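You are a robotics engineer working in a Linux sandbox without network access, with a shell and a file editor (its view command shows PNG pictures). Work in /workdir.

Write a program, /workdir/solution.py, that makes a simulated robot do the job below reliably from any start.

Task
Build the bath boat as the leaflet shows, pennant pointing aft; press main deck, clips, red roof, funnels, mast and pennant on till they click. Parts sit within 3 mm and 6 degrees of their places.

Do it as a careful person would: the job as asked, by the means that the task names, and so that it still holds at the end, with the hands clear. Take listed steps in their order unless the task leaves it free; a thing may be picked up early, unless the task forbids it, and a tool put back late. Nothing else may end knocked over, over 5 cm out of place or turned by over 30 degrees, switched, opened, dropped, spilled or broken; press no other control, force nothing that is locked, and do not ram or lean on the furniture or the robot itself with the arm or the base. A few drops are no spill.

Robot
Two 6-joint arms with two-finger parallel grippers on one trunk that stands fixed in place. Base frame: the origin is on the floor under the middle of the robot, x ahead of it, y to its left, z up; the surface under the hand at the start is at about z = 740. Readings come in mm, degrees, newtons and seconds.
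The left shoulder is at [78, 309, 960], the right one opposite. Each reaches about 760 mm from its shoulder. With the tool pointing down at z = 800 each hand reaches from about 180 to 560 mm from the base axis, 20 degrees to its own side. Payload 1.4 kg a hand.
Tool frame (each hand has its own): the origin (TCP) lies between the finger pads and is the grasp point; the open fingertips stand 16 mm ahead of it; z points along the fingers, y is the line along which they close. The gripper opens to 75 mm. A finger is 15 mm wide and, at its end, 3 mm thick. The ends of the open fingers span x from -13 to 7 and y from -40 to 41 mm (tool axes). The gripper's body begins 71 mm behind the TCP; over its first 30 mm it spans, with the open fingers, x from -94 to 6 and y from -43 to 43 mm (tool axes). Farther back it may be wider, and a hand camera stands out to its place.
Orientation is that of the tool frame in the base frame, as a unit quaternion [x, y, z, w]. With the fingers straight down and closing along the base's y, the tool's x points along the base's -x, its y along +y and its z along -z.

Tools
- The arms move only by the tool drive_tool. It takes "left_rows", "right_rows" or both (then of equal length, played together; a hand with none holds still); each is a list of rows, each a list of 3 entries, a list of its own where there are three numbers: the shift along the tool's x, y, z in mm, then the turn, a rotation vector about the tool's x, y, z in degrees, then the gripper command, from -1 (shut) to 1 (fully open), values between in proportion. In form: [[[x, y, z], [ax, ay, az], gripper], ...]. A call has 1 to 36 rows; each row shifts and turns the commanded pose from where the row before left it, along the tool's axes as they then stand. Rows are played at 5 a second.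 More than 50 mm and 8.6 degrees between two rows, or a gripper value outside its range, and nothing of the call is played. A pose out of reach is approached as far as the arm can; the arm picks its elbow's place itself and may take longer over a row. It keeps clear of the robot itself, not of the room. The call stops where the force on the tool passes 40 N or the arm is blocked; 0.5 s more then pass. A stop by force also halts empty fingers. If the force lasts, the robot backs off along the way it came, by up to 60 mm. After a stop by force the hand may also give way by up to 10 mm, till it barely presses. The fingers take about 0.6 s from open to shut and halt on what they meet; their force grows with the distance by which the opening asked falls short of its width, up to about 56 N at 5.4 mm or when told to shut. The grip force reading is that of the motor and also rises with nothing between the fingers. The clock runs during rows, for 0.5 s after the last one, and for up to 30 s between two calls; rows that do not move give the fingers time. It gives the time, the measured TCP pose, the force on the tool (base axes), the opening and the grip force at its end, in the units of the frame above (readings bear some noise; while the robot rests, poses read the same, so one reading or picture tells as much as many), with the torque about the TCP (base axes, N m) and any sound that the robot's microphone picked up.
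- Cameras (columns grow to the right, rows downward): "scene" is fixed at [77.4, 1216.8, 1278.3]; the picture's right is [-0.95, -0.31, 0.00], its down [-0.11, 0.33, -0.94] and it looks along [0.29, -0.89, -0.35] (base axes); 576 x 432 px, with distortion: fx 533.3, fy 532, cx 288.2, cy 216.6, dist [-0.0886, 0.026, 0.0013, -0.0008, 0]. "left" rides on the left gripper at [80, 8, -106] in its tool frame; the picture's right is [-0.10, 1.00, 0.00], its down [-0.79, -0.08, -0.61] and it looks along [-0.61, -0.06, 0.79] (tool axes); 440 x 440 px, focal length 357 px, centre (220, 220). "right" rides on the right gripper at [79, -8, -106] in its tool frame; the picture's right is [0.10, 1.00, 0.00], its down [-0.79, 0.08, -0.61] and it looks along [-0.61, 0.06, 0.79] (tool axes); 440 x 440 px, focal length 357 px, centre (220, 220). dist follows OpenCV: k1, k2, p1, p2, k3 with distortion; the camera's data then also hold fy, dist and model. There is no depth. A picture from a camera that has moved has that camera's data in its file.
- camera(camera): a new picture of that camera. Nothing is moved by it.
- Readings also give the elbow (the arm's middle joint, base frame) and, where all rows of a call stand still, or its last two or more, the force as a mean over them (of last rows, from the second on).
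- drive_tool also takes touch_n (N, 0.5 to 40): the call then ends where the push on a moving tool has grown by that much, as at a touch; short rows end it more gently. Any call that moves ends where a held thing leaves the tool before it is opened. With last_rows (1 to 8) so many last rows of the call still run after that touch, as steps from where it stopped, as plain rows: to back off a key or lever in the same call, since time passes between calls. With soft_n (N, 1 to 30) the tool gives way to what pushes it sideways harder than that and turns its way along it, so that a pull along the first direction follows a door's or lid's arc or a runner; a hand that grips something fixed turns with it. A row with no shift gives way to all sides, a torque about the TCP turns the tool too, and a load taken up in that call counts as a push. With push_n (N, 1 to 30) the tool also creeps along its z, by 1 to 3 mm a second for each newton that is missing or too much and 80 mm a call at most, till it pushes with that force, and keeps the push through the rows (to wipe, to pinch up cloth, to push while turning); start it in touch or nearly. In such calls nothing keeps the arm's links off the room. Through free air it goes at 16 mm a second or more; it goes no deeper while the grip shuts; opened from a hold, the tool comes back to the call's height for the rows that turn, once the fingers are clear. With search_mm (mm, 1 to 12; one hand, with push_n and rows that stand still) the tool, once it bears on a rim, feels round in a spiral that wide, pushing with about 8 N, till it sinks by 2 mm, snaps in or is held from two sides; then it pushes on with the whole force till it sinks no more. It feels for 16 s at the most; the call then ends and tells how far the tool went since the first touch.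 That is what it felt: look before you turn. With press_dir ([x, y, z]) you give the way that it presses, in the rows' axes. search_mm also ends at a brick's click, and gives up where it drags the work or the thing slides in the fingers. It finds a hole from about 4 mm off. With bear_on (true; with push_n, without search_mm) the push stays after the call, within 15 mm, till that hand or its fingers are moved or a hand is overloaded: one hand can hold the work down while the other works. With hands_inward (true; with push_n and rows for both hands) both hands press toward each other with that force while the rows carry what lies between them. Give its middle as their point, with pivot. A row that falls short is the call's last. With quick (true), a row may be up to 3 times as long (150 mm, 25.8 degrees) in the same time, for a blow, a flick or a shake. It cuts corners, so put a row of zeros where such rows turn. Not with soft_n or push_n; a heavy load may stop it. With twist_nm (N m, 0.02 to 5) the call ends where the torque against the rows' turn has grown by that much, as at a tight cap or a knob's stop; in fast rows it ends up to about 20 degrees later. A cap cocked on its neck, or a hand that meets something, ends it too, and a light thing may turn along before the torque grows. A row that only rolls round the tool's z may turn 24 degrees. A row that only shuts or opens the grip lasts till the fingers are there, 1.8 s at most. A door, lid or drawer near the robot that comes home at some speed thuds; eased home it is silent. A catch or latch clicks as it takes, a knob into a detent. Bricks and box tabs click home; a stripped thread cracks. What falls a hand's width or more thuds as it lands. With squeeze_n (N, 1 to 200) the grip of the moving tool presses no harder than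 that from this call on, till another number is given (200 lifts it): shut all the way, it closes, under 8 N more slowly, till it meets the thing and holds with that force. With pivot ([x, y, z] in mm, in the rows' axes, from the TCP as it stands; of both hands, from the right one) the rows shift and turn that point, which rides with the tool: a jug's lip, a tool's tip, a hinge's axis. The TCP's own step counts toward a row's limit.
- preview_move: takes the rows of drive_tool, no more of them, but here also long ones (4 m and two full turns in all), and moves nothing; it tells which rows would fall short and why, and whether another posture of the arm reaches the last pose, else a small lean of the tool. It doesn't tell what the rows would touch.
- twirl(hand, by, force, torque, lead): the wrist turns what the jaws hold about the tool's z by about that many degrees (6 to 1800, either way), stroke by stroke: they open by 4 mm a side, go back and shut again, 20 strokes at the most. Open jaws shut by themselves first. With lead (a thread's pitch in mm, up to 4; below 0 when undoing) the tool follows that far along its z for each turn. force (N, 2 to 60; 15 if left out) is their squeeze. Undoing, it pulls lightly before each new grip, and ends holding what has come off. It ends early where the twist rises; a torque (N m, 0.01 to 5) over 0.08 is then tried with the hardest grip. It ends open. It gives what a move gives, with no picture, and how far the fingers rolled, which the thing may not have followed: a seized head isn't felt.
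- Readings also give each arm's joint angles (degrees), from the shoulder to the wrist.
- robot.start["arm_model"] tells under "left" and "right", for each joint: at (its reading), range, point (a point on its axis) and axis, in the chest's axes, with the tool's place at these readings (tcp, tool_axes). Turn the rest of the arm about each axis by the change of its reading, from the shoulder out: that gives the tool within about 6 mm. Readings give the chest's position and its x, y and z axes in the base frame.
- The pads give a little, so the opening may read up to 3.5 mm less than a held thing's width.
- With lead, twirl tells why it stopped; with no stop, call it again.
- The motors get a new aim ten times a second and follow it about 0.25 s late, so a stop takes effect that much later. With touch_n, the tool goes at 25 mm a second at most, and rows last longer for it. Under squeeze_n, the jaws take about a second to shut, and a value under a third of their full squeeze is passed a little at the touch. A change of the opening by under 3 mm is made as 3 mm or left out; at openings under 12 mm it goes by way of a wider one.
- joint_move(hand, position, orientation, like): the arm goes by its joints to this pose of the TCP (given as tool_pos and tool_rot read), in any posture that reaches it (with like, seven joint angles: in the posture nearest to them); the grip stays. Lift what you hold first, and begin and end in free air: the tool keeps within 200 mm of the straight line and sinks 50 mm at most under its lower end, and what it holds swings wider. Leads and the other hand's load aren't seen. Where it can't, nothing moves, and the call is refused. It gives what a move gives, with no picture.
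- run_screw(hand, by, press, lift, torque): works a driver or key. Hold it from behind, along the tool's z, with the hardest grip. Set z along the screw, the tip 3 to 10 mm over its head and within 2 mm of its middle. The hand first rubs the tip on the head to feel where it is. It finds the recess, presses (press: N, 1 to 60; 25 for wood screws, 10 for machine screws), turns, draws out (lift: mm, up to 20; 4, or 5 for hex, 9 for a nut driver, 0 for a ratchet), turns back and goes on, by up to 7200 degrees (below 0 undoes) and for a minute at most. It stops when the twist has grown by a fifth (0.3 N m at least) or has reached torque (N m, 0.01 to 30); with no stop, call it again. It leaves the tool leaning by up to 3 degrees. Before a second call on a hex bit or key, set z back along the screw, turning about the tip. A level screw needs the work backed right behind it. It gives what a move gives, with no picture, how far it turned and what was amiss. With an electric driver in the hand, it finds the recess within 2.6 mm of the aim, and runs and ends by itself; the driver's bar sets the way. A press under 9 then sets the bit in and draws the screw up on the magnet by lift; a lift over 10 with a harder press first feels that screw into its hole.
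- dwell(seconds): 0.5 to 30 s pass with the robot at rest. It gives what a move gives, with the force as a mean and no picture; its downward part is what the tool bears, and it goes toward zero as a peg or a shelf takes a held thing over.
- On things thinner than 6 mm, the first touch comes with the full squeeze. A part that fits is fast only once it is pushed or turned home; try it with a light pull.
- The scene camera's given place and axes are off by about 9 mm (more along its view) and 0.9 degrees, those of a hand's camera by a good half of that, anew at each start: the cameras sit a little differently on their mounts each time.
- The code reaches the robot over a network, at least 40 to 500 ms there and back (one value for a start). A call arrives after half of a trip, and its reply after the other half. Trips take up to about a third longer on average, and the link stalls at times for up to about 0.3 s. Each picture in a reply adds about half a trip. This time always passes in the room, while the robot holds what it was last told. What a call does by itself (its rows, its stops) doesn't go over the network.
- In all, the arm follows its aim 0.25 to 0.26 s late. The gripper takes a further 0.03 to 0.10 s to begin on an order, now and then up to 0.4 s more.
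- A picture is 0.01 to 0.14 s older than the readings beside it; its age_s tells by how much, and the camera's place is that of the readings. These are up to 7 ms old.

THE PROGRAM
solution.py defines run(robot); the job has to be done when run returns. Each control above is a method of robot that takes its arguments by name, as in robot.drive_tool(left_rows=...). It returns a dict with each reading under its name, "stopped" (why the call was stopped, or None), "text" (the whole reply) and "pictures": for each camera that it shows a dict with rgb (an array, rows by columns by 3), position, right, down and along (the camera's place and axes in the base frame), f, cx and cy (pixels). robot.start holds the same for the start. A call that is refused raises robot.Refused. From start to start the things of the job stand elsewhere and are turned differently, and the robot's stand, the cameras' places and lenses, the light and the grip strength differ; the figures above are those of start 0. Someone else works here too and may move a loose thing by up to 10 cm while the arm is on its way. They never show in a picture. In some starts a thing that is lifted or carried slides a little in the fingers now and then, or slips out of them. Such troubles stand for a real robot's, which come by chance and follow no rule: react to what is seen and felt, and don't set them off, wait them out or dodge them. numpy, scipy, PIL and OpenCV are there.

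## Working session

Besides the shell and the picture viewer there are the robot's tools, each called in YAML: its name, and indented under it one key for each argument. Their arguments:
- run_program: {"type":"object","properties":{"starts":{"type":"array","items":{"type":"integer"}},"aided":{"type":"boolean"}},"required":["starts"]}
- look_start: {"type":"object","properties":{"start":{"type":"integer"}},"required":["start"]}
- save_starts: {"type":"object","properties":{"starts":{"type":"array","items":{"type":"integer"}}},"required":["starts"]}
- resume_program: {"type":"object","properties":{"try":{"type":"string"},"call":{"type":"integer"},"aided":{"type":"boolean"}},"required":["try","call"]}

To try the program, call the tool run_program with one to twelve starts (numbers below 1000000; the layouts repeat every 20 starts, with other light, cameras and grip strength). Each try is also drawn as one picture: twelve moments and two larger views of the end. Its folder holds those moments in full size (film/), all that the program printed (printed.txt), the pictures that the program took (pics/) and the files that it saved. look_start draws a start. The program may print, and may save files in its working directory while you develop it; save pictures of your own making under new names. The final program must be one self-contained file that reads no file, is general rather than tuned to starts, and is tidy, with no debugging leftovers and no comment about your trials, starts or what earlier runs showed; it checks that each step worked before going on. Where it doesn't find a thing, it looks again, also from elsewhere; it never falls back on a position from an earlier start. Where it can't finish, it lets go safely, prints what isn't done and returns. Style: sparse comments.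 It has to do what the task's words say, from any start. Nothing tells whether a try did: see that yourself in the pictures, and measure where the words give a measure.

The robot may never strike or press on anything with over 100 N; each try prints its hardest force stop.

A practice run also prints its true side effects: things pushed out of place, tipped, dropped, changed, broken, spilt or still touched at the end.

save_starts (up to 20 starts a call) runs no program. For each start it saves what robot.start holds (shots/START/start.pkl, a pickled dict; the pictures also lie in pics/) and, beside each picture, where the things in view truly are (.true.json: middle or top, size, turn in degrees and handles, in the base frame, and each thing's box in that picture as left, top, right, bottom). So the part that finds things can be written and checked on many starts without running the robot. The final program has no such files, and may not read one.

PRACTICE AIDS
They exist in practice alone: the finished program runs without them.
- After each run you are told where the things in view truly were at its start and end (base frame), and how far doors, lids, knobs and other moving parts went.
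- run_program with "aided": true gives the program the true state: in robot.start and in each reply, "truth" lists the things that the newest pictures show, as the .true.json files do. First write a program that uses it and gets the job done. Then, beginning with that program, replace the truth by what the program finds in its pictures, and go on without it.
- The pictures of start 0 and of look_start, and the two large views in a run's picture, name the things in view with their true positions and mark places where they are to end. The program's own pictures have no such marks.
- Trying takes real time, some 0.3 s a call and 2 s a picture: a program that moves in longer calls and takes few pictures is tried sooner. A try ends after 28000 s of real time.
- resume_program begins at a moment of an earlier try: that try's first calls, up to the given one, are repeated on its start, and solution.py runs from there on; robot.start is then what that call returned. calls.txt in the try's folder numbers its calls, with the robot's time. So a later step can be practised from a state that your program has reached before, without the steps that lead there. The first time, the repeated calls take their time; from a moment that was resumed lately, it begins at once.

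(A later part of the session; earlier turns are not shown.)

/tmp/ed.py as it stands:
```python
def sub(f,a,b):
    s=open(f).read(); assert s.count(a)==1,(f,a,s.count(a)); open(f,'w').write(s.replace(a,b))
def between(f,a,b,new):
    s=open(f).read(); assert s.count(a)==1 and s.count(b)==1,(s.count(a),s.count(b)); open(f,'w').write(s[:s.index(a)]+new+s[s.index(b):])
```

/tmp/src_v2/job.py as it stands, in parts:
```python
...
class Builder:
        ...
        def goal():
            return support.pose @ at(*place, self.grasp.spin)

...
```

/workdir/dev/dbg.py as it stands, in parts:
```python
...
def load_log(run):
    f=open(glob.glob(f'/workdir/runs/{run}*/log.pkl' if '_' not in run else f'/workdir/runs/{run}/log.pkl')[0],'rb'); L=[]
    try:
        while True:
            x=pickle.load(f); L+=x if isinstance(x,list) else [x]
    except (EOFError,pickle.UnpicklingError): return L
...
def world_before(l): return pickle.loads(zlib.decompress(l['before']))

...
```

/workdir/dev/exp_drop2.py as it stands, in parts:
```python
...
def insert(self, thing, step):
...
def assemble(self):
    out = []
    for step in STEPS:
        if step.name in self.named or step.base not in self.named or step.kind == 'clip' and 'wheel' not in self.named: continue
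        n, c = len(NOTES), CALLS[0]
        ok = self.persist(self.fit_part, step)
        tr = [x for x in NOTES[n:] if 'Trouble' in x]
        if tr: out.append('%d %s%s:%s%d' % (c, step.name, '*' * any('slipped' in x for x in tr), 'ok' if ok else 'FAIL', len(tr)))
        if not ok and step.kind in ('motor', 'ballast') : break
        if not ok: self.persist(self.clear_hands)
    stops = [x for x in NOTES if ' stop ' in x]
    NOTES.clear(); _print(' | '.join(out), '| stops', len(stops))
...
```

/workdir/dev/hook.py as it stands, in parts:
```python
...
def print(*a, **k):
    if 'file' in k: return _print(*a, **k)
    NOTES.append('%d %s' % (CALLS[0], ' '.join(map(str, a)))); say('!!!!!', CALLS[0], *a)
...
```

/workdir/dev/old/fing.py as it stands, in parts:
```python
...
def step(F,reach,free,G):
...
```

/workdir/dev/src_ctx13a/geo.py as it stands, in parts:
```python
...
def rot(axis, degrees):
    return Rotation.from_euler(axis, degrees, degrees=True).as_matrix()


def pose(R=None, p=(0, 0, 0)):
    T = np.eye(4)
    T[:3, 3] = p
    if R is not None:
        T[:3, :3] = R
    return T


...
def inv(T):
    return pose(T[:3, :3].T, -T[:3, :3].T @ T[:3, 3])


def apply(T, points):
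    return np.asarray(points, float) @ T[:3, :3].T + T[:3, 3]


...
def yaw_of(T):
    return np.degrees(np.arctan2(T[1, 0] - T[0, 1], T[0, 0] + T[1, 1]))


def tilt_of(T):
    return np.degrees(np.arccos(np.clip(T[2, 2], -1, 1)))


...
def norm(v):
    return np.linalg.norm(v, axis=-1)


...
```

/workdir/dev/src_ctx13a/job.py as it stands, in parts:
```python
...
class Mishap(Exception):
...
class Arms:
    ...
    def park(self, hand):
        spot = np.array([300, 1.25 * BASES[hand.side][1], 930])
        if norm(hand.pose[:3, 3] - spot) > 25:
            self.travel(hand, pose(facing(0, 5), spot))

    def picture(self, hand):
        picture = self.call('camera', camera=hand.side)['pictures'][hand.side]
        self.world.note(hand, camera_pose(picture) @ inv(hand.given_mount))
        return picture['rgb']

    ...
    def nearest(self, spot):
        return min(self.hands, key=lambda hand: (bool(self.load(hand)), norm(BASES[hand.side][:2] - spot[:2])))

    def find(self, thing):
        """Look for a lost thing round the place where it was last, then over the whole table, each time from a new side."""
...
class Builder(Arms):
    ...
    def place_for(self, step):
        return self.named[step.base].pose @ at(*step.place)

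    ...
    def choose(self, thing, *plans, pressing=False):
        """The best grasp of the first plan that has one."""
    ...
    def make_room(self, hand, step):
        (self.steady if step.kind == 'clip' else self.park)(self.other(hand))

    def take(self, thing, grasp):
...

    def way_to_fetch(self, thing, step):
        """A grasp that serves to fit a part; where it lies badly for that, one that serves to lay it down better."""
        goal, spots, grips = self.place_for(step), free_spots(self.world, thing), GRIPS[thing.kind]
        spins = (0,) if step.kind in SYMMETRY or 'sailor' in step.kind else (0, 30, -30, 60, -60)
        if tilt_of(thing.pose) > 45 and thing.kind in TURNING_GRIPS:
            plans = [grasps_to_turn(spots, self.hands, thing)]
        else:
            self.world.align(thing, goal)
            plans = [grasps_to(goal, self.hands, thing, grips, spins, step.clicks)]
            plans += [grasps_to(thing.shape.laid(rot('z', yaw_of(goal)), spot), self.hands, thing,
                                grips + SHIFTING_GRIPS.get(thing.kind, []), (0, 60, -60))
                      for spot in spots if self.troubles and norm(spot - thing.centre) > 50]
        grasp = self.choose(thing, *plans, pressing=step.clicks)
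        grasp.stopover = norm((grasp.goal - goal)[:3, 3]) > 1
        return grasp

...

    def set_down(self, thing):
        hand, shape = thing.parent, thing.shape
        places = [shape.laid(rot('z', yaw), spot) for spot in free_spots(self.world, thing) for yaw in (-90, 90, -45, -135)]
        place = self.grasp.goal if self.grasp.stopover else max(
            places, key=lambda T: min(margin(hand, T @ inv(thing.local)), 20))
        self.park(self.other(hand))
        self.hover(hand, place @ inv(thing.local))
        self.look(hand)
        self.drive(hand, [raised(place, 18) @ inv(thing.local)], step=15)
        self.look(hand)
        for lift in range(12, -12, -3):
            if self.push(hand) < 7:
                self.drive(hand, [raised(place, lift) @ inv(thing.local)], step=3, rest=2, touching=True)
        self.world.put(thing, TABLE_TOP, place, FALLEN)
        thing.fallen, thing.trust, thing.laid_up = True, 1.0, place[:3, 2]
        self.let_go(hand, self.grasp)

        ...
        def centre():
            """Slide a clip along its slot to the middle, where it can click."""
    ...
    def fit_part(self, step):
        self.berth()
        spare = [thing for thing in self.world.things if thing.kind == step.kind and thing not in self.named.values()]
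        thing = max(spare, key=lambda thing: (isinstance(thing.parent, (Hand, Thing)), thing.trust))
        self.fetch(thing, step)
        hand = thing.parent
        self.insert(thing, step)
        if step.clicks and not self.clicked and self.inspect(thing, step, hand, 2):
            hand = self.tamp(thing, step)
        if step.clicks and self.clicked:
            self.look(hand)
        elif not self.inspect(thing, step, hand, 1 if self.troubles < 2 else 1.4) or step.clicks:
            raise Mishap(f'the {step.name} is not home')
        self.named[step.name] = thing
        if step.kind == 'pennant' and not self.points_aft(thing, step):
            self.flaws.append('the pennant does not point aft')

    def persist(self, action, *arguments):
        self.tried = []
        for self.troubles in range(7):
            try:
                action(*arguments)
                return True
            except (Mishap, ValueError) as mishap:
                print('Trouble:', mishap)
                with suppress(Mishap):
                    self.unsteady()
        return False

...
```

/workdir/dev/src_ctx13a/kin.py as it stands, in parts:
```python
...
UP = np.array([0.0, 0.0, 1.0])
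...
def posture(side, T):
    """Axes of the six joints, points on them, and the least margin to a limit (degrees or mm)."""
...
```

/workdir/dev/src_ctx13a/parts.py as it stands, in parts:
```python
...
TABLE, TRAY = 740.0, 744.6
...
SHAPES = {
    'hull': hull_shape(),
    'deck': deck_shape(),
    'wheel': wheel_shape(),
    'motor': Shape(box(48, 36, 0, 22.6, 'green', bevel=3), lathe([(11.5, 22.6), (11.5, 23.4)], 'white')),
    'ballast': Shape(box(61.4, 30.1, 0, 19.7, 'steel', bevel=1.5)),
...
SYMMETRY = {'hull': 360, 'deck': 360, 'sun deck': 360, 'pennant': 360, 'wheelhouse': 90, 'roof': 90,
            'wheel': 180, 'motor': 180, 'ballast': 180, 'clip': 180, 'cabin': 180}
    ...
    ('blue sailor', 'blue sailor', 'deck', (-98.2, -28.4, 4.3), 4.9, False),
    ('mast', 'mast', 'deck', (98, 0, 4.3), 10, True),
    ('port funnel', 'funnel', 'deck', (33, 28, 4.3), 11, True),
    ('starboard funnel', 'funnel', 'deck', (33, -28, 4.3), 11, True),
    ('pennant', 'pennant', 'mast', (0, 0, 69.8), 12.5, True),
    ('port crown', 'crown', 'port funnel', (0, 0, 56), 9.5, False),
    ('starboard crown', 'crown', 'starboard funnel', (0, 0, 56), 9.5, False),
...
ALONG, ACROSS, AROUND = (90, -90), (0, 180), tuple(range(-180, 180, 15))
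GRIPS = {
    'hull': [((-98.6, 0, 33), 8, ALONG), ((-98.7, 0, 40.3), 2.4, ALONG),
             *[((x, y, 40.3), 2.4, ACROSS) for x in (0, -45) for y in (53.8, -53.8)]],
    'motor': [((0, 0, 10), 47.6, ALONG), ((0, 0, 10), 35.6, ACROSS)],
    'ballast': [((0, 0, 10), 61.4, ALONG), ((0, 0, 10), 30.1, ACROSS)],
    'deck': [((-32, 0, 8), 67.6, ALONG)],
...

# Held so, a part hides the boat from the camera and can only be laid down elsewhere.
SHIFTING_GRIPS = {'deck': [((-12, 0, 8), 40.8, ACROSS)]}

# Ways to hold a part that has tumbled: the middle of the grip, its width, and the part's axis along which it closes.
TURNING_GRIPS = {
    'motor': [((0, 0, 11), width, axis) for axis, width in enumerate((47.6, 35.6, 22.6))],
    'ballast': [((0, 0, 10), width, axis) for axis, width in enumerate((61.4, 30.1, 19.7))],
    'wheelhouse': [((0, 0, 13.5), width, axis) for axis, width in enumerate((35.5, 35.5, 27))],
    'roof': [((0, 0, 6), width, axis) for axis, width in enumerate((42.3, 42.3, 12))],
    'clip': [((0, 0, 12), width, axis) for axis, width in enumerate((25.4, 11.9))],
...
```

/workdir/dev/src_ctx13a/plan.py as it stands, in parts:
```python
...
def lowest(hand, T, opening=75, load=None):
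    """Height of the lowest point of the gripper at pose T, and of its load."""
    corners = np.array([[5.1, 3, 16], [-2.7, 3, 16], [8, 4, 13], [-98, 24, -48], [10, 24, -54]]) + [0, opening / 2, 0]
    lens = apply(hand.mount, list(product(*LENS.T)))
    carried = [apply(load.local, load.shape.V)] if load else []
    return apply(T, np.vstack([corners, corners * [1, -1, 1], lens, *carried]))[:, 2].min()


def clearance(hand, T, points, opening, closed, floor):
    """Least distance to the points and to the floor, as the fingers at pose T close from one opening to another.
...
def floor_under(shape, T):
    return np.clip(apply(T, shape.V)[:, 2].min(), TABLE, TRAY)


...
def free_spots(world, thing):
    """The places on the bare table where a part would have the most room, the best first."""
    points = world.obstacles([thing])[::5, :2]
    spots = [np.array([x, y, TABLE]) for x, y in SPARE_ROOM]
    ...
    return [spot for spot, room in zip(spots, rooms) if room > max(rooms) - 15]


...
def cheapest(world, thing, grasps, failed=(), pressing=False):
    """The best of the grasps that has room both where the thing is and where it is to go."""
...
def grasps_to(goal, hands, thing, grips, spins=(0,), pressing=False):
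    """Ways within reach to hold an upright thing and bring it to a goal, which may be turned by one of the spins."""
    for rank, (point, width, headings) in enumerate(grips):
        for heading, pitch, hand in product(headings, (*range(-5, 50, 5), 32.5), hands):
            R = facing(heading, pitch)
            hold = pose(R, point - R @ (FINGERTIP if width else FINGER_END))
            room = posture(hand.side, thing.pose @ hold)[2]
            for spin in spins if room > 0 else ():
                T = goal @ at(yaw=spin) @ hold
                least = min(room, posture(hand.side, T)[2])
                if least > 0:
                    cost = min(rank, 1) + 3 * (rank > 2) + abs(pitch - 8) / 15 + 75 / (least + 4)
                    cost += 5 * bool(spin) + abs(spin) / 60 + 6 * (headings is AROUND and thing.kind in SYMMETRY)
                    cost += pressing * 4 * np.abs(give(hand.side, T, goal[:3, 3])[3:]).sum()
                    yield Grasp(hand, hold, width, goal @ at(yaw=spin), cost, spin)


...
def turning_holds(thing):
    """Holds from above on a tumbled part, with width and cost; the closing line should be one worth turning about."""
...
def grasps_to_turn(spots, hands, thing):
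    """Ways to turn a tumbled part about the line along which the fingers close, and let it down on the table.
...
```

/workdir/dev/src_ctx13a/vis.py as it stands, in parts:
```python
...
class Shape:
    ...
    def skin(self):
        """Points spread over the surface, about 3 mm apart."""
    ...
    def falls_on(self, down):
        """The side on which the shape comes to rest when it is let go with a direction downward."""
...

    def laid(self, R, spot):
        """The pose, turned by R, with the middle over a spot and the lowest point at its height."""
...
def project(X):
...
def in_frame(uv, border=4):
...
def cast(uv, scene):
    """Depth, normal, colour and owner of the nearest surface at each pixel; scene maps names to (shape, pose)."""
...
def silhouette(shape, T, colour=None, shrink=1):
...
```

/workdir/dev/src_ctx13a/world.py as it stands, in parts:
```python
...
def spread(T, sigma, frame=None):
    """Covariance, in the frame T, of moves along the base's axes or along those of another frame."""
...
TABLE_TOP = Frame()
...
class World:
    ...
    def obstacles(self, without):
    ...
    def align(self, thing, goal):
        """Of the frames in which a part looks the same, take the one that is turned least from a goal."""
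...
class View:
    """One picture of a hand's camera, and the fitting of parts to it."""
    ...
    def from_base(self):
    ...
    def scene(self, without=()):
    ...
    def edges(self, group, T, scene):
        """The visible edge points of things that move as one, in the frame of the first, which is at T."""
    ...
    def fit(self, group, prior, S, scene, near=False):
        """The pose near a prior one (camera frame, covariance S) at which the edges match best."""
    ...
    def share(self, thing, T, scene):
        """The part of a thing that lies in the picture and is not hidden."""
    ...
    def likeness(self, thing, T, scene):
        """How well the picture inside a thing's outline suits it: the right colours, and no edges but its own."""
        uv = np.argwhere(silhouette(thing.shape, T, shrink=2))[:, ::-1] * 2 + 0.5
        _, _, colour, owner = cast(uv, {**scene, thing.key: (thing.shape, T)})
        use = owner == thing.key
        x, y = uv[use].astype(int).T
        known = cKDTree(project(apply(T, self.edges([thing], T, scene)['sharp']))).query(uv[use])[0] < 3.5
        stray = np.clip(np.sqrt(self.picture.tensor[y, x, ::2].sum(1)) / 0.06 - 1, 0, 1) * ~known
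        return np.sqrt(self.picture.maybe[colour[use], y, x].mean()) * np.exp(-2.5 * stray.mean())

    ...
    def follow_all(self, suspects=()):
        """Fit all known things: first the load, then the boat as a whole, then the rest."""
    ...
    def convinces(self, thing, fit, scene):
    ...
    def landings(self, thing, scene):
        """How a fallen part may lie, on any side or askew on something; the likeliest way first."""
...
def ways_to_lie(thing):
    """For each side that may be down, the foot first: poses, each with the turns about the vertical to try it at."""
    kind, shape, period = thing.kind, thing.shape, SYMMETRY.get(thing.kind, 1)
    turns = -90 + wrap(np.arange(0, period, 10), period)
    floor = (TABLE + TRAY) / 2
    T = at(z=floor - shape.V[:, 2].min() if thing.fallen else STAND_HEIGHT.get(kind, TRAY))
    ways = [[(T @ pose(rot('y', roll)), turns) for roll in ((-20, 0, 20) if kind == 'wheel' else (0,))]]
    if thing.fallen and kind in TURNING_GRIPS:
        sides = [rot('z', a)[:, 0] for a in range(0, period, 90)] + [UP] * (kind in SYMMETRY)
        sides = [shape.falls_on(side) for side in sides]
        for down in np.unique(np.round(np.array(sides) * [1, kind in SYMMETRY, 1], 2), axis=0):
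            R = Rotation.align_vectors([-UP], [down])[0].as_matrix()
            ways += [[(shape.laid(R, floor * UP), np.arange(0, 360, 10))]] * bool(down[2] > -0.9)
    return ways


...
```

View /tmp/m.png

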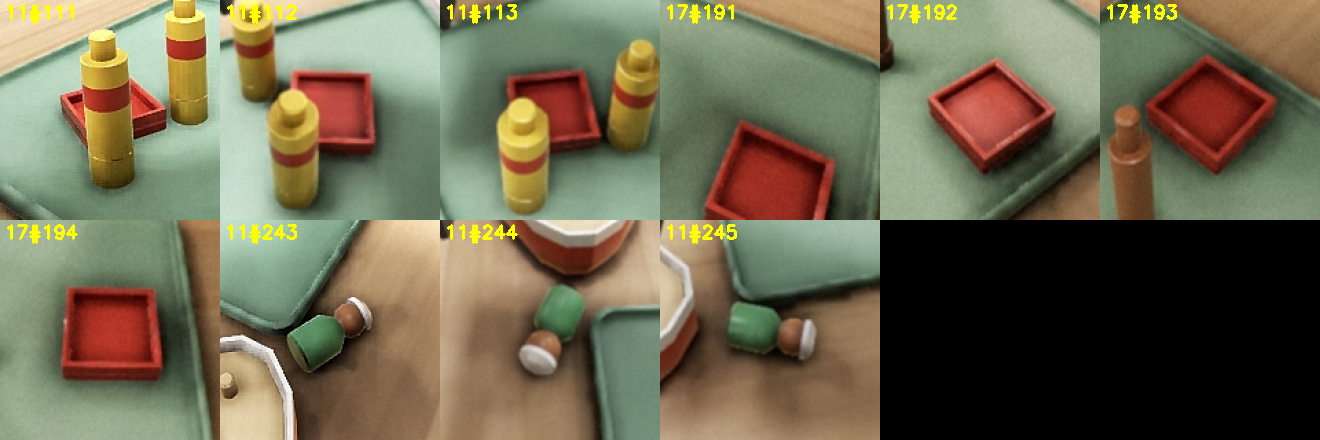

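```bash
cd /workdir; export OMP_NUM_THREADS=1 OPENBLAS_NUM_THREADS=1; cat dev/dbg.py | sed -n 1,60p | cut -c1-200; cat > dev/tg.py <<'E'
"""tg.py run look key : grasp planning for a fallen part from the world before a look"""
import sys; sys.path.insert(0,'/workdir/src'); sys.path.insert(0,'/workdir/dev')
from dbg import *
import time
L=load_log(sys.argv[1]); W=world_before(L[int(sys.argv[2])]); t=[t for t in W.things if t.key==sys.argv[3]][0]
hands=list(W.hands.values()); print(t.pose[:3,3],-t.pose[2,:3],yaw_of(t.pose))
spots=free_spots(W,t); t0=time.time()
G=list(grasps_to_turn(spots,hands,t)); print(len(G),'grasps',time.time()-t0)
H=list(turning_holds(t)); print(len(H),'holds; reach',[sum(posture(h.side,t.pose@hold)[2]>8 for hold,_,_ in H) for h in hands])
body=apply(t.pose,t.shape.skin[::3]); floor=floor_under(t.shape,t.pose); obs=W.obstacles([t])
for hold,w,aw in H:
    for h in hands:
        T=t.pose@hold
        if posture(h.side,T)[2]>8: print(h.side,T[:3,2].round(2),T[:3,1].round(2),'self %.1f others %.1f low %.1f'%(clearance(h,T,body,w+14,w+3,floor),clearance(h,T,obs,w+14,w-3,floor),lowest(h,T,w+14)-floor),aw)
g=cheapest(W,t,G); print(g and (g.cost,g.goal[:3,3],-g.goal[2,:3]))
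E
python3 dev/tg.py 063_start17 195 "roof 11" | head -30
```

```text
from job import *
def campose(pic):
    R = np.c_[pic['right'], pic['down'], pic['along']]
    return pose(Rotation.from_matrix(R).as_matrix(), pic['position'])
def draw_scene(scene, rgb, sc=2, seen=(), missed=(), crop=None):
    im = cv2.resize(rgb, None, fx=sc, fy=sc, interpolation=cv2.INTER_CUBIC)
    for k, (sh, T) in scene.items():
        if k == 'gripper' and sc < 2: continue
        s = visible_edges(k, scene, np.zeros(3), 1.5/sc, 1.0)
        q = np.clip(np.round((project(apply(T, s['P']))+.5)*sc-.5).astype(int), 0, 440*sc-1)
        dark = COLOURS[sh.colours[0]] in ('finger','red','pink','black','brown','blue','orange')
        im[q[:,1], q[:,0]] = (255,0,0) if k in missed and not dark else (255,255,0) if k in missed else ((0,255,255) if dark else (255,0,255)) if k in seen else (128,128,255)
    im = im[::-1, ::-1]
    if crop: x,y,h = crop; x=int(np.clip(x,h,440-h)); y=int(np.clip(y,h,440-h)); im = im[(y-h)*sc:(y+h)*sc, (x-h)*sc:(x+h)*sc]
    return np.ascontiguousarray(im)
def draw(v, rgb, sc=2, crop=None):
    return draw_scene(v.scene(), rgb, sc, [t.key for t in v.seen], [t.key for t in v.missed], crop)
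def montage(ims, cols, out, size=None):
    if size: ims = [cv2.resize(np.ascontiguousarray(i), (size,size), interpolation=cv2.INTER_AREA if i.shape[0]>size else cv2.INTER_LINEAR) for i in ims]
    h = max(i.shape[0] for i in ims); w = max(i.shape[1] for i in ims)
    W = np.zeros((h*((len(ims)+cols-1)//cols), w*min(cols,len(ims)), 3), np.uint8)
    for k, i in enumerate(ims): W[k//cols*h:k//cols*h+i.shape[0], k%cols*w:k%cols*w+i.shape[1]] = i
    cv2.imwrite(out, W[..., ::-1])

import pickle,glob,zlib,sys,types
def load_log(run):
    f=open(glob.glob(f'/workdir/runs/{run}*/log.pkl' if '_' not in run else f'/workdir/runs/{run}/log.pkl')[0],'rb'); L=[]
    try:
        while True:
            x=pickle.load(f); L+=x if isinstance(x,list) else [x]
    except (EOFError,pickle.UnpicklingError): return L
import world as _w
import job as _w
sys.modules["solmod"]=_w
Thing.__setstate__=lambda s,d: s.__dict__.update(d,shape=SHAPES[d['kind']])
def world_before(l): return pickle.loads(zlib.decompress(l['before']))

Thing.laid_up = np.zeros(3)
[ 602.17405315 -339.35508367  755.18417823] [-0.01060496 -0.02619861  0.9996005 ] 135.14385889242283
44 grasps 0.13012409210205078
184 holds; reach [np.int64(0), np.int64(18)]
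right [ 0.28  0.02 -0.96] [-0.02  1.    0.01] self 1.3 others -6.9 low 1.3 -1.3333333333333333
right [ 0.28  0.02 -0.96] [-0.02  1.    0.01] self 1.5 others -6.8 low 4.2 -0.3333333333333333
right [ 0.37  0.02 -0.93] [-0.02  1.    0.01] self 1.0 others -7.7 low 1.0 -1.3333333333333333
right [ 0.37  0.02 -0.93] [-0.02  1.    0.01] self 1.5 others -6.8 low 3.8 -0.3333333333333333
right [ 0.45  0.02 -0.89] [-0.02  1.    0.01] self 0.8 others -7.7 low 0.8 -1.3333333333333333
right [ 0.45  0.02 -0.89] [-0.02  1.    0.01] self 1.5 others -6.8 low 3.5 -0.3333333333333333
right [ 0.52  0.02 -0.85] [-0.02  1.    0.01] self 0.6 others -7.4 low 0.6 -1.3333333333333333
right [ 0.52  0.02 -0.85] [-0.02  1.    0.01] self 1.5 others -6.8 low 3.2 -0.3333333333333333
right [ 0.59  0.02 -0.8 ] [-0.02  1.    0.01] self 0.5 others -6.8 low 0.5 -1.3333333333333333
right [ 0.59  0.02 -0.8 ] [-0.02  1.    0.01] self 1.5 others -6.8 low 2.9 -0.3333333333333333
right [ 0.66  0.02 -0.75] [-0.02  1.    0.01] self 0.4 others -6.8 low 0.4 -1.3333333333333333
right [ 0.66  0.02 -0.75] [-0.02  1.    0.01] self 1.5 others -6.8 low 2.6 -0.3333333333333333
right [ 0.73  0.02 -0.69] [-0.02  1.    0.01] self 0.3 others -6.8 low 0.3 -1.3333333333333333
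right [ 0.73  0.02 -0.69] [-0.02  1.    0.01] self 1.5 others -5.3 low 2.4 -0.3333333333333333
right [ 0.78  0.02 -0.62] [-0.02  1.    0.01] self -6.6 others -6.6 low -6.6 -1.3333333333333333
right [ 0.78  0.02 -0.62] [-0.02  1.    0.01] self -4.7 others -5.1 low -4.7 -0.3333333333333333
right [ 0.83  0.02 -0.55] [-0.02  1.    0.01] self -19.8 others -19.8 low -19.8 -1.3333333333333333
right [ 0.83  0.02 -0.55] [-0.02  1.    0.01] self -18.2 others -18.2 low -18.2 -0.3333333333333333
None
```

```bash
cd /workdir; export OMP_NUM_THREADS=1 OPENBLAS_NUM_THREADS=1
cat > dev/tf.py <<'E'
"""tf.py run key x y first last : landings of a fallen part in the looks that show a spot"""
import sys; sys.path.insert(0,'/workdir/src'); sys.path.insert(0,'/workdir/dev')
from dbg import *
np.set_printoptions(precision=1,suppress=True)
run,key=sys.argv[1:3]; spot=np.r_[float(sys.argv[3]),float(sys.argv[4]),752]; L=load_log(run)
for i in range(int(sys.argv[5]),int(sys.argv[6])+1):
    l=L[i]
    if 'C' not in l: continue
    X=apply(inv(l['C']),spot); uv=project(X)
    if X[2]<0 or not in_frame(uv,15): continue
    W=world_before(l); h=W.hands[l['side']]; t=[t for t in W.things if t.key==key][0]
    v=View(W,h,cv2.imdecode(l['rgb'],1)); t.parent=None; v.follow_all(); scene=v.scene([t]); hid=cast(uv[None],scene)[0][0]<X[2]
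    if hid: continue
    was=t.fallen; t.fallen=True; ws=v.landings(t,scene)[:2]
    print(i,l['side'][0],uv.round(),int(X[2]),'fallen',was,*['| ev %.2f sc %.2f like %.2f n%d sh %.2f %s z%s conv %d'%(w.evidence,w.fit.score,v.likeness(t,w.fit.T,scene),w.fit.points,v.share(t,w.fit.T,scene),apply(w.pose,t.shape.centre).round(),w.pose[:3,2],v.convinces(t,w.fit,scene)) for w in ws])
E
python3 dev/tf.py 063_start11 "green sailor 13" 340 -130 140 175; python3 dev/tf.py 063_start11 "green sailor 13" 340 -130 241 245
```

```text
149 r [403.  47.] 224 fallen True | ev 0.26 sc 0.65 like 0.44 n212 sh 1.00 [ 341. -130.  752.] z[-0.4 -0.9  0. ] conv 1 | ev 0.15 sc 0.46 like 0.37 n208 sh 1.00 [ 343. -130.  753.] z[-0.5 -0.8 -0.1] conv 0
150 l [150. 268.] 396 fallen True | ev 0.17 sc 0.75 like 0.31 n63 sh 1.00 [ 341. -116.  760.] z[ 0.6 -0.6 -0.5] conv 1 | ev 0.17 sc 0.43 like 0.43 n46 sh 0.74 [ 361. -125.  753.] z[ 0.7  0.7 -0.1] conv 0
151 r [ 91. 108.] 282 fallen True | ev 0.23 sc 0.59 like 0.43 n159 sh 1.00 [ 341. -130.  753.] z[-0.4 -0.9 -0. ] conv 1 | ev 0.16 sc 0.55 like 0.39 n172 sh 1.00 [ 332. -138.  766.] z[-0.5 -0.9  0.1] conv 1
153 r [275. 205.] 324 fallen True | ev 0.11 sc 0.37 like 0.33 n43 sh 0.52 [ 338. -103.  753.] z[-0.5  0.9 -0.1] conv 0 | ev 0.10 sc 0.46 like 0.23 n38 sh 0.65 [ 338. -112.  753.] z[-0.9  0.5 -0.1] conv 0
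243 l [219. 107.] 258 fallen True | ev 0.14 sc 0.58 like 0.28 n79 sh 0.80 [ 351. -114.  752.] z[ 0.7  0.7 -0.1] conv 1 | ev 0.13 sc 0.51 like 0.29 n89 sh 0.79 [ 348. -110.  753.] z[ 0.2  1.  -0.1] conv 1
244 r [225. 108.] 257 fallen True | ev 0.38 sc 0.74 like 0.57 n167 sh 1.00 [ 341. -130.  752.] z[-0.5 -0.9  0. ] conv 1 | ev 0.37 sc 0.72 like 0.58 n169 sh 1.00 [ 340. -130.  753.] z[-0.4 -0.9  0. ] conv 1
245 r [216. 109.] 254 fallen True | ev 0.21 sc 0.65 like 0.38 n131 sh 1.00 [ 342. -130.  751.] z[-0.4 -0.9 -0.1] conv 1 | ev 0.19 sc 0.68 like 0.36 n144 sh 1.00 [ 337. -128.  759.] z[-0.5 -0.9  0. ] conv 1
```

```bash
cd /workdir; export OMP_NUM_THREADS=1 OPENBLAS_NUM_THREADS=1; cat > /tmp/lk.py <<'E'
import sys; sys.path.insert(0,'/workdir/src'); sys.path.insert(0,'/workdir/dev')
from dbg import *
import collections
def parts(self,thing,T,scene):
    uv = np.argwhere(silhouette(thing.shape, T, shrink=2))[:, ::-1] * 2 + 0.5
    _, _, colour, owner = cast(uv, {**scene, thing.key: (thing.shape, T)})
    use = owner == thing.key
    x, y = uv[use].astype(int).T
    known = cKDTree(project(apply(T, self.edges([thing], T, scene)['sharp']))).query(uv[use])[0] < 3.5
    g=np.sqrt(self.picture.tensor[y, x, ::2].sum(1))
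    return [np.sqrt(self.picture.maybe[colour[use], y, x].mean())]+[np.exp(-2.5*(np.clip(g/k-1,0,1)*~known).mean()) for k in (0.06,0.09,0.12)]
by=collections.defaultdict(list)
for run in '063_start11','063_start13','063_start15','061_start1029','061_start1038','061_start1049':
    L=load_log(run)
    for i in range(6,15):
        l=L[i]
        if 'C' not in l: continue
        W=world_before(L[i+1]); h=W.hands[l['side']]; h.pose=l['C']@inv(h.mount); v=View(W,h,cv2.imdecode(l['rgb'],1)); sc=v.scene()
        for t in W.known():
            if l['seen'].get(t.key,0)>0.6:
                f=v.fit([t],v.from_base()@t.pose,spread(t.pose,(3,3,3,1,1,3)),sc)
                if f.score>0.6 and v.share(t,f.T,sc)>0.7: by[t.kind].append(parts(v,t,f.T,sc))
for k,a in by.items(): print('%-14s'%k,len(a),np.median(a,0).round(2))
E
python3 /tmp/lk.py; sed -n 24,64p src/vis.py | head -42
```

```text
life ring      11 [0.94 1.   1.   1.  ]
roof           13 [0.95 0.87 0.9  0.94]
orange sailor  12 [0.95 0.69 0.84 0.94]
blue sailor    6 [0.93 0.71 0.86 0.96]
mast           18 [0.88 0.71 0.86 0.94]
funnel         36 [0.91 0.75 0.87 0.95]
pennant        12 [0.93 0.77 0.89 0.95]
crown          18 [0.98 0.89 0.92 0.94]
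wheelhouse     17 [0.95 0.89 0.93 0.95]
sun deck       10 [0.97 0.74 0.85 0.91]
green sailor   5 [0.94 0.72 0.9  0.99]
ballast        6 [0.95 0.96 0.98 1.  ]
deck           19 [0.99 0.87 0.95 0.97]
clip           22 [0.95 0.83 0.86 0.89]
cabin          6 [0.98 0.96 0.98 0.98]
motor          11 [0.95 0.84 0.95 0.98]
wheel          6 [0.94 0.41 0.51 0.63]
hull           6 [0.96 0.67 0.81 0.88]


class Shape:
    """Triangles and edges of a union of solids."""

    def __init__(self, *solids):
        points, tris, edges = [], [], []
        for V, faces, bevel in solids:
            base, sides = sum(map(len, points)), {}
            points.append(V)
            for face, colour in faces:
                normal = unit(np.cross(V[face], np.roll(V[face], -1, 0)).sum(0))
                tris += [(base + np.array([face[0], a, b]), normal, COLOURS.index(colour))
                         for a, b in zip(face[1:], face[2:])]
                for a, b in zip(face, face[1:] + face[:1]):
                    sides[a, b] = normal, colour
            edges += [(base + a, base + b, *sides[a, b], *sides[b, a], bevel) for a, b in sides if a < b]
        self.V = np.vstack(points)
        self.tris, self.normals, self.colours = map(np.array, zip(*tris))
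        self.a, self.b, self.n1, c1, self.n2, c2, self.bevel = map(np.array, zip(*edges))
        self.crease = ((self.n1 * self.n2).sum(1) < 0.82) | (c1 != c2)
        self.centre = (self.V.min(0) + self.V.max(0)) / 2
        self.radius = norm(self.V - self.centre).max()

    @cached_property
    def skin(self):
        """Points spread over the surface, about 3 mm apart."""
        points = []
        for a, b, c in self.V[self.tris]:
            n = int(max(norm(b - a), norm(c - a)) / 2) + 2
            u, v = np.meshgrid(np.linspace(0, 1, n), np.linspace(0, 1, n))
            points.append(a + np.c_[u[u + v < 1.001], v[u + v < 1.001]] @ [b - a, c - a])
        points = np.vstack([self.V] + points)
        return points[np.unique(np.round(points / 2.5), axis=0, return_index=True)[1]]

    @cached_property
    def facets(self):
        """Normals of the convex hull, each divided by its facet's distance from the centre of mass."""
        planes = ConvexHull(self.V).equations
        return planes[:, :3] / -(planes @ np.r_[self.skin.mean(0), 1])[:, None]
```

```bash
cd /workdir; export OMP_NUM_THREADS=1 OPENBLAS_NUM_THREADS=1; sed -n '/^ 36[6-9] LOOK\|^ 37[0-8] /p;/^!!!!! 37[48]/p' runs/063_start17/debug.txt | cut -c1-170 | head -20; python3 - <<'E'
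import sys; sys.path.insert(0,'/workdir/src')
from job import *
np.set_printoptions(precision=2,suppress=True)
for kind in TURNING_GRIPS:
    s=SHAPES[kind]; period=SYMMETRY.get(kind,1)
    def rests(els):
        sides=[s.falls_on(rot('z',a)@rot('y',-e)[:,0]) for a in range(0,period,90) for e in els]+[s.falls_on(UP)]*(kind in SYMMETRY)
        return [d for d in np.unique(np.round(np.array(sides)*[1,kind in SYMMETRY,1],2),axis=0) if d[2]>-0.9]
    print(kind,*rests([0]),' NEW',*[d for d in rests([0,-45,45]) if not any(norm(d-e)<0.05 for e in rests([0]))])
E
```

```text
 368 LOOK#107 l clip:77 MISS[]      0.3s
 370 LOOK#108 l hull:57 sun:92 clip:86 funne:86 funne:88 wheel:84 mast:90 crown:92 roof:80 crown:94 MISS[]      0.6s
 371  l d[  3.6 -17.    7.3] e[ 1.1 -0.4  1.9] F[-1  0  0] o75.1    
 372 LOOK#109 l clip:68 MISS[]      0.3s
 373  l d[ -6.1   0.6 -30.5] e[-6.   2.1  2.1] F[ 4 -3 -2] o38.9    {'left hand out of reach, approached as far as the arm can': 'row 2 (row 2: joint 4 at its end (1 is a
 374 LOOK#110 l clip:61 MISS[]    MOVED['clip 6[-19.3   1.1  -9.1]']  0.3s
!!!!! 374 Trouble: the clip is not where it was
 376  l d[-9.3 14.2  8.8] e[ 3.4 -0.6  0.9] F[ 0  0  0] o75.1    
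 377  l d[  1.1  -0.4 -15.9] e[ 0.3 -0.1  3.7] F[ 0  0  1] o38.9    
 378 LOOK#111 l hull:80 deck:79 sun:89 clip:88 wheel:90 green:86 orang:81 crown:94 blue:73 MISS[]    MOVED['clip 6[19.1 -2.2  8.4]']  0.6s
!!!!! 378 Trouble: the clip is not where it was
motor [-0.  0.  1.] [-0.  1. -0.] [1. 0. 0.]  NEW
ballast [0. 0. 1.] [0. 1. 0.] [1. 0. 0.]  NEW
wheelhouse [-0.  0.  1.] [1. 0. 0.]  NEW
roof [0. 0. 1.] [1. 0. 0.]  NEW
clip [0. 0. 1.] [0. 1. 0.] [1. 0. 0.]  NEW [ 0.64 -0.   -0.77]
cabin [-0.  0.  1.] [-0.  1. -0.] [1. 0. 0.]  NEW
sun deck [-1. -0. -0.] [ 0. -1.  0.] [0. 1. 0.] [ 0.06 -0.    1.  ] [1. 0. 0.]  NEW
life ring [ 0.99  0.   -0.  ]  NEW [-0.  0.  1.]
mast [0.99 0.   0.03]  NEW
funnel [ 0.99  0.   -0.  ]  NEW
pennant [-0.31  0.04  0.95] [-0.17 -0.99  0.  ] [-0.17  0.99 -0.  ] [ 0.99  0.13 -0.  ]  NEW
crown [ 0.99  0.   -0.  ]  NEW [-0.  0.  1.]
orange sailor [0.99 0.   0.06]  NEW
green sailor [0.99 0.   0.06]  NEW
blue sailor [0.99 0.   0.06]  NEW
```

```bash
cd /workdir; export OMP_NUM_THREADS=1 OPENBLAS_NUM_THREADS=1; python3 - <<'E'
import sys; sys.path.insert(0,'/workdir/dev')
from ed import *
sub('parts',"""    ('mast', 'mast', 'deck', (98, 0, 4.3), 10, True),
    ('port funnel', 'funnel', 'deck', (33, 28, 4.3), 11, True),
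    ('starboard funnel', 'funnel', 'deck', (33, -28, 4.3), 11, True),
""","""    ('port funnel', 'funnel', 'deck', (33, 28, 4.3), 11, True),
    ('starboard funnel', 'funnel', 'deck', (33, -28, 4.3), 11, True),
    ('mast', 'mast', 'deck', (98, 0, 4.3), 10, True),
""")
sub('parts',"""# Held so, a part hides the boat from the camera and can only be laid down elsewhere.
SHIFTING_GRIPS = {'deck': [((-12, 0, 8), 40.8, ACROSS)]}
""","""# Held so, a part cannot be fitted, only laid down elsewhere.
SHIFTING_GRIPS = {'deck': [((-12, 0, 8), 40.8, ACROSS)], 'clip': [((x, 0, 10), 11.9, ACROSS) for x in (0, 6, -6)]}
LEAST_PITCH = {'deck': 25}  # with the hand more upright, the part would hide its seat from the camera
""")
sub('plan',"""                    cost += pressing * 4""","""                    cost += max(LEAST_PITCH.get(thing.kind, pitch) - pitch, 0) / 2
                    cost += pressing * 4""")
sub('world',"""        sides = [rot('z', a)[:, 0] for a in range(0, period, 90)] + [UP] * (kind in SYMMETRY)
        sides = [shape.falls_on(side) for side in sides]
""","""        sides = [rot('z', a)[:, 0] - k * UP for a in range(0, period, 90) for k in (0, 1)] + [UP] * (kind in SYMMETRY)
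        sides = [shape.falls_on(side) for side in sides]
""")
sub('world',"""        stray = np.clip(np.sqrt(self.picture.tensor[y, x, ::2].sum(1)) / 0.06 - 1, 0, 1) * ~known
""","""        shading = 0.06 if thing.kind in SYMMETRY else 0.09
        stray = np.clip(np.sqrt(self.picture.tensor[y, x, ::2].sum(1)) / shading - 1, 0, 1) * ~known
""")
between('job',"    def way_to_fetch(self, thing, step):","    def set_down(self, thing):",'''    def ways_aside(self, thing, yaw):
        grips = GRIPS[thing.kind] + SHIFTING_GRIPS.get(thing.kind, [])
        return [grasps_to(thing.shape.laid(rot('z', yaw), spot), self.hands, thing, grips, (0, 60, -60))
                for spot in free_spots(self.world, thing) if norm(spot - thing.centre) > 50]

    def clear_round(self, thing):
        """Take the loose part that most hems a thing in out of the way."""
        def room(other):
            return norm((other.centre - thing.centre)[:2]) - (other.centre[2] - TRAY) - other.shape.radius

        loose = [t for t in self.world.known() if t.trust and t.parent is TABLE_TOP and tilt_of(t.pose) < 45]
        other = min((t for t in loose if t not in (thing, self.world.hull)), key=room, default=None)
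        if other and room(other) < thing.shape.radius + 15:
            grasp = self.choose(other, *self.ways_aside(other, yaw_of(other.pose)))
            grasp.stopover = True
            self.take(other, grasp)
            self.set_down(other)

    def way_to_fetch(self, thing, step):
        """A grasp that serves to fit a part; where it lies badly for that, one that serves to lay it down better."""
        goal = self.place_for(step)
        hands = [self.nearest(goal[:3, 3])] if step.kind == 'clip' else self.hands
        spins = (0,) if step.kind in SYMMETRY or 'sailor' in step.kind else (0, 30, -30, 60, -60)
        if tilt_of(thing.pose) > 45 and thing.kind in TURNING_GRIPS:
            plans = [grasps_to_turn(free_spots(self.world, thing), self.hands, thing)]
        else:
            self.world.align(thing, goal)
            plans = [grasps_to(goal, hands, thing, GRIPS[thing.kind], spins, step.clicks)]
            plans += self.ways_aside(thing, yaw_of(goal)) if self.troubles else []
        try:
            grasp = self.choose(thing, *plans, pressing=step.clicks)
        except Mishap:
            if self.troubles > 2:
                self.clear_round(thing)
            raise
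        grasp.stopover = norm((grasp.goal - goal)[:3, 3]) > 1
        return grasp

    def fetch(self, thing, step):
        for load in set(map(self.load, self.hands)) - {thing, None}:
            self.set_down(load)
        thing.fallen |= thing.parent is TABLE_TOP and self.troubles % 2 and (thing.handled or self.troubles > 2)
        for _ in range(6):
            if not isinstance(thing.parent, Hand):
                self.find(thing)
                self.take(thing, self.way_to_fetch(thing, step))
            if not self.grasp.stopover:
                return
            self.set_down(thing)
        raise Mishap(f'the {thing.kind} keeps lying badly')

''')
sub('job',"""        (self.steady if step.kind == 'clip' else self.park)(self.other(hand))
""","""        if step.kind == 'clip' and not self.steadying and hand.pose[1, 3] < 200:
            self.park(hand)
        (self.steady if step.kind == 'clip' else self.park)(self.other(hand))
""")
sub('job',"(isinstance(thing.parent, (Hand, Thing)), thing.trust))","(isinstance(thing.parent, (Hand, Thing)), thing.handled, thing.trust))")
sub('job',"for self.troubles in range(7):","for self.troubles in range(12):")
E
sed -n '/def way_to_fetch/,/def set_down/p' src/job.py | tail -8; cat dev/ed.py; sed -i "s/if step.name in self.named or step.base not in self.named or step.kind == 'clip' and 'wheel' not in self.named: continue/if step.name in self.named or step.base not in self.named: continue/; s/step.kind in ('motor', 'ballast') : break/step.kind in ('motor', 'ballast', 'deck', 'wheel'): break/" dev/exp_drop2.py; python3 dev/tf.py 063_start13 "clip 6" 504 305 86 90;  python3 dev/tf.py 063_start11 "green sailor 13" 340 -130 149 151
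```

```text
                self.find(thing)
                self.take(thing, self.way_to_fetch(thing, step))
            if not self.grasp.stopover:
                return
            self.set_down(thing)
        raise Mishap(f'the {thing.kind} keeps lying badly')

    def set_down(self, thing):
def _p(f): return f if '/' in f or '.' in f else f'/workdir/src/{f}.py'
def sub(f,a,b):
    f=_p(f); s=open(f).read(); assert s.count(a)==1,(f,a,s.count(a)); open(f,'w').write(s.replace(a,b))
def between(f,a,b,new):
    f=_p(f); s=open(f).read(); assert s.count(a)==1 and s.count(b)==1,(s.count(a),s.count(b)); open(f,'w').write(s[:s.index(a)]+new+s[s.index(b):])
86 l [275. 159.] 285 fallen True | ev 0.82 sc 0.89 like 0.92 n87 sh 1.00 [506. 304. 752.] z[-0.   0.6  0.8] conv 1 | ev 0.79 sc 0.89 like 0.92 n84 sh 1.00 [505. 304. 753.] z[-0.1  0.6  0.8] conv 1
87 r [214. 101.] 257 fallen True | ev 0.53 sc 0.60 like 0.96 n102 sh 1.00 [422. 310. 750.] z[ 0.  0. -1.] conv 1 | ev 0.52 sc 0.59 like 0.95 n102 sh 1.00 [422. 310. 750.] z[ 0.  0. -1.] conv 1
88 l [229.  97.] 198 fallen True | ev 0.78 sc 0.85 like 0.91 n115 sh 1.00 [505. 305. 751.] z[0.  0.6 0.8] conv 1 | ev 0.64 sc 0.83 like 0.90 n120 sh 1.00 [504. 304. 753.] z[0.  0.6 0.8] conv 1
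89 l [218. 108.] 198 fallen True | ev 0.69 sc 0.79 like 0.88 n121 sh 1.00 [505. 302. 751.] z[0.  0.6 0.8] conv 1 | ev 0.60 sc 0.69 like 0.97 n123 sh 1.00 [512. 303. 749.] z[-1.  -0.2 -0.1] conv 1
90 l [233. 140.] 174 fallen False | ev 0.78 sc 0.89 like 0.88 n135 sh 1.00 [505. 303. 752.] z[-0.   0.6  0.8] conv 1 | ev 0.65 sc 0.90 like 0.86 n139 sh 1.00 [505. 303. 753.] z[-0.   0.6  0.8] conv 1
149 r [403.  47.] 224 fallen True | ev 0.36 sc 0.65 like 0.61 n212 sh 1.00 [ 341. -130.  752.] z[-0.4 -0.9  0. ] conv 1 | ev 0.21 sc 0.54 like 0.51 n224 sh 0.98 [ 340. -140.  766.] z[-0.4 -0.9  0.1] conv 1
150 l [150. 268.] 396 fallen True | ev 0.20 sc 0.43 like 0.52 n46 sh 0.74 [ 361. -125.  753.] z[ 0.7  0.7 -0.1] conv 0 | ev 0.19 sc 0.75 like 0.34 n63 sh 1.00 [ 341. -116.  760.] z[ 0.6 -0.6 -0.5] conv 1
151 r [ 91. 108.] 282 fallen True | ev 0.31 sc 0.59 like 0.58 n159 sh 1.00 [ 341. -130.  753.] z[-0.4 -0.9 -0. ] conv 1 | ev 0.22 sc 0.55 like 0.52 n172 sh 1.00 [ 332. -138.  766.] z[-0.5 -0.9  0.1] conv 1
```

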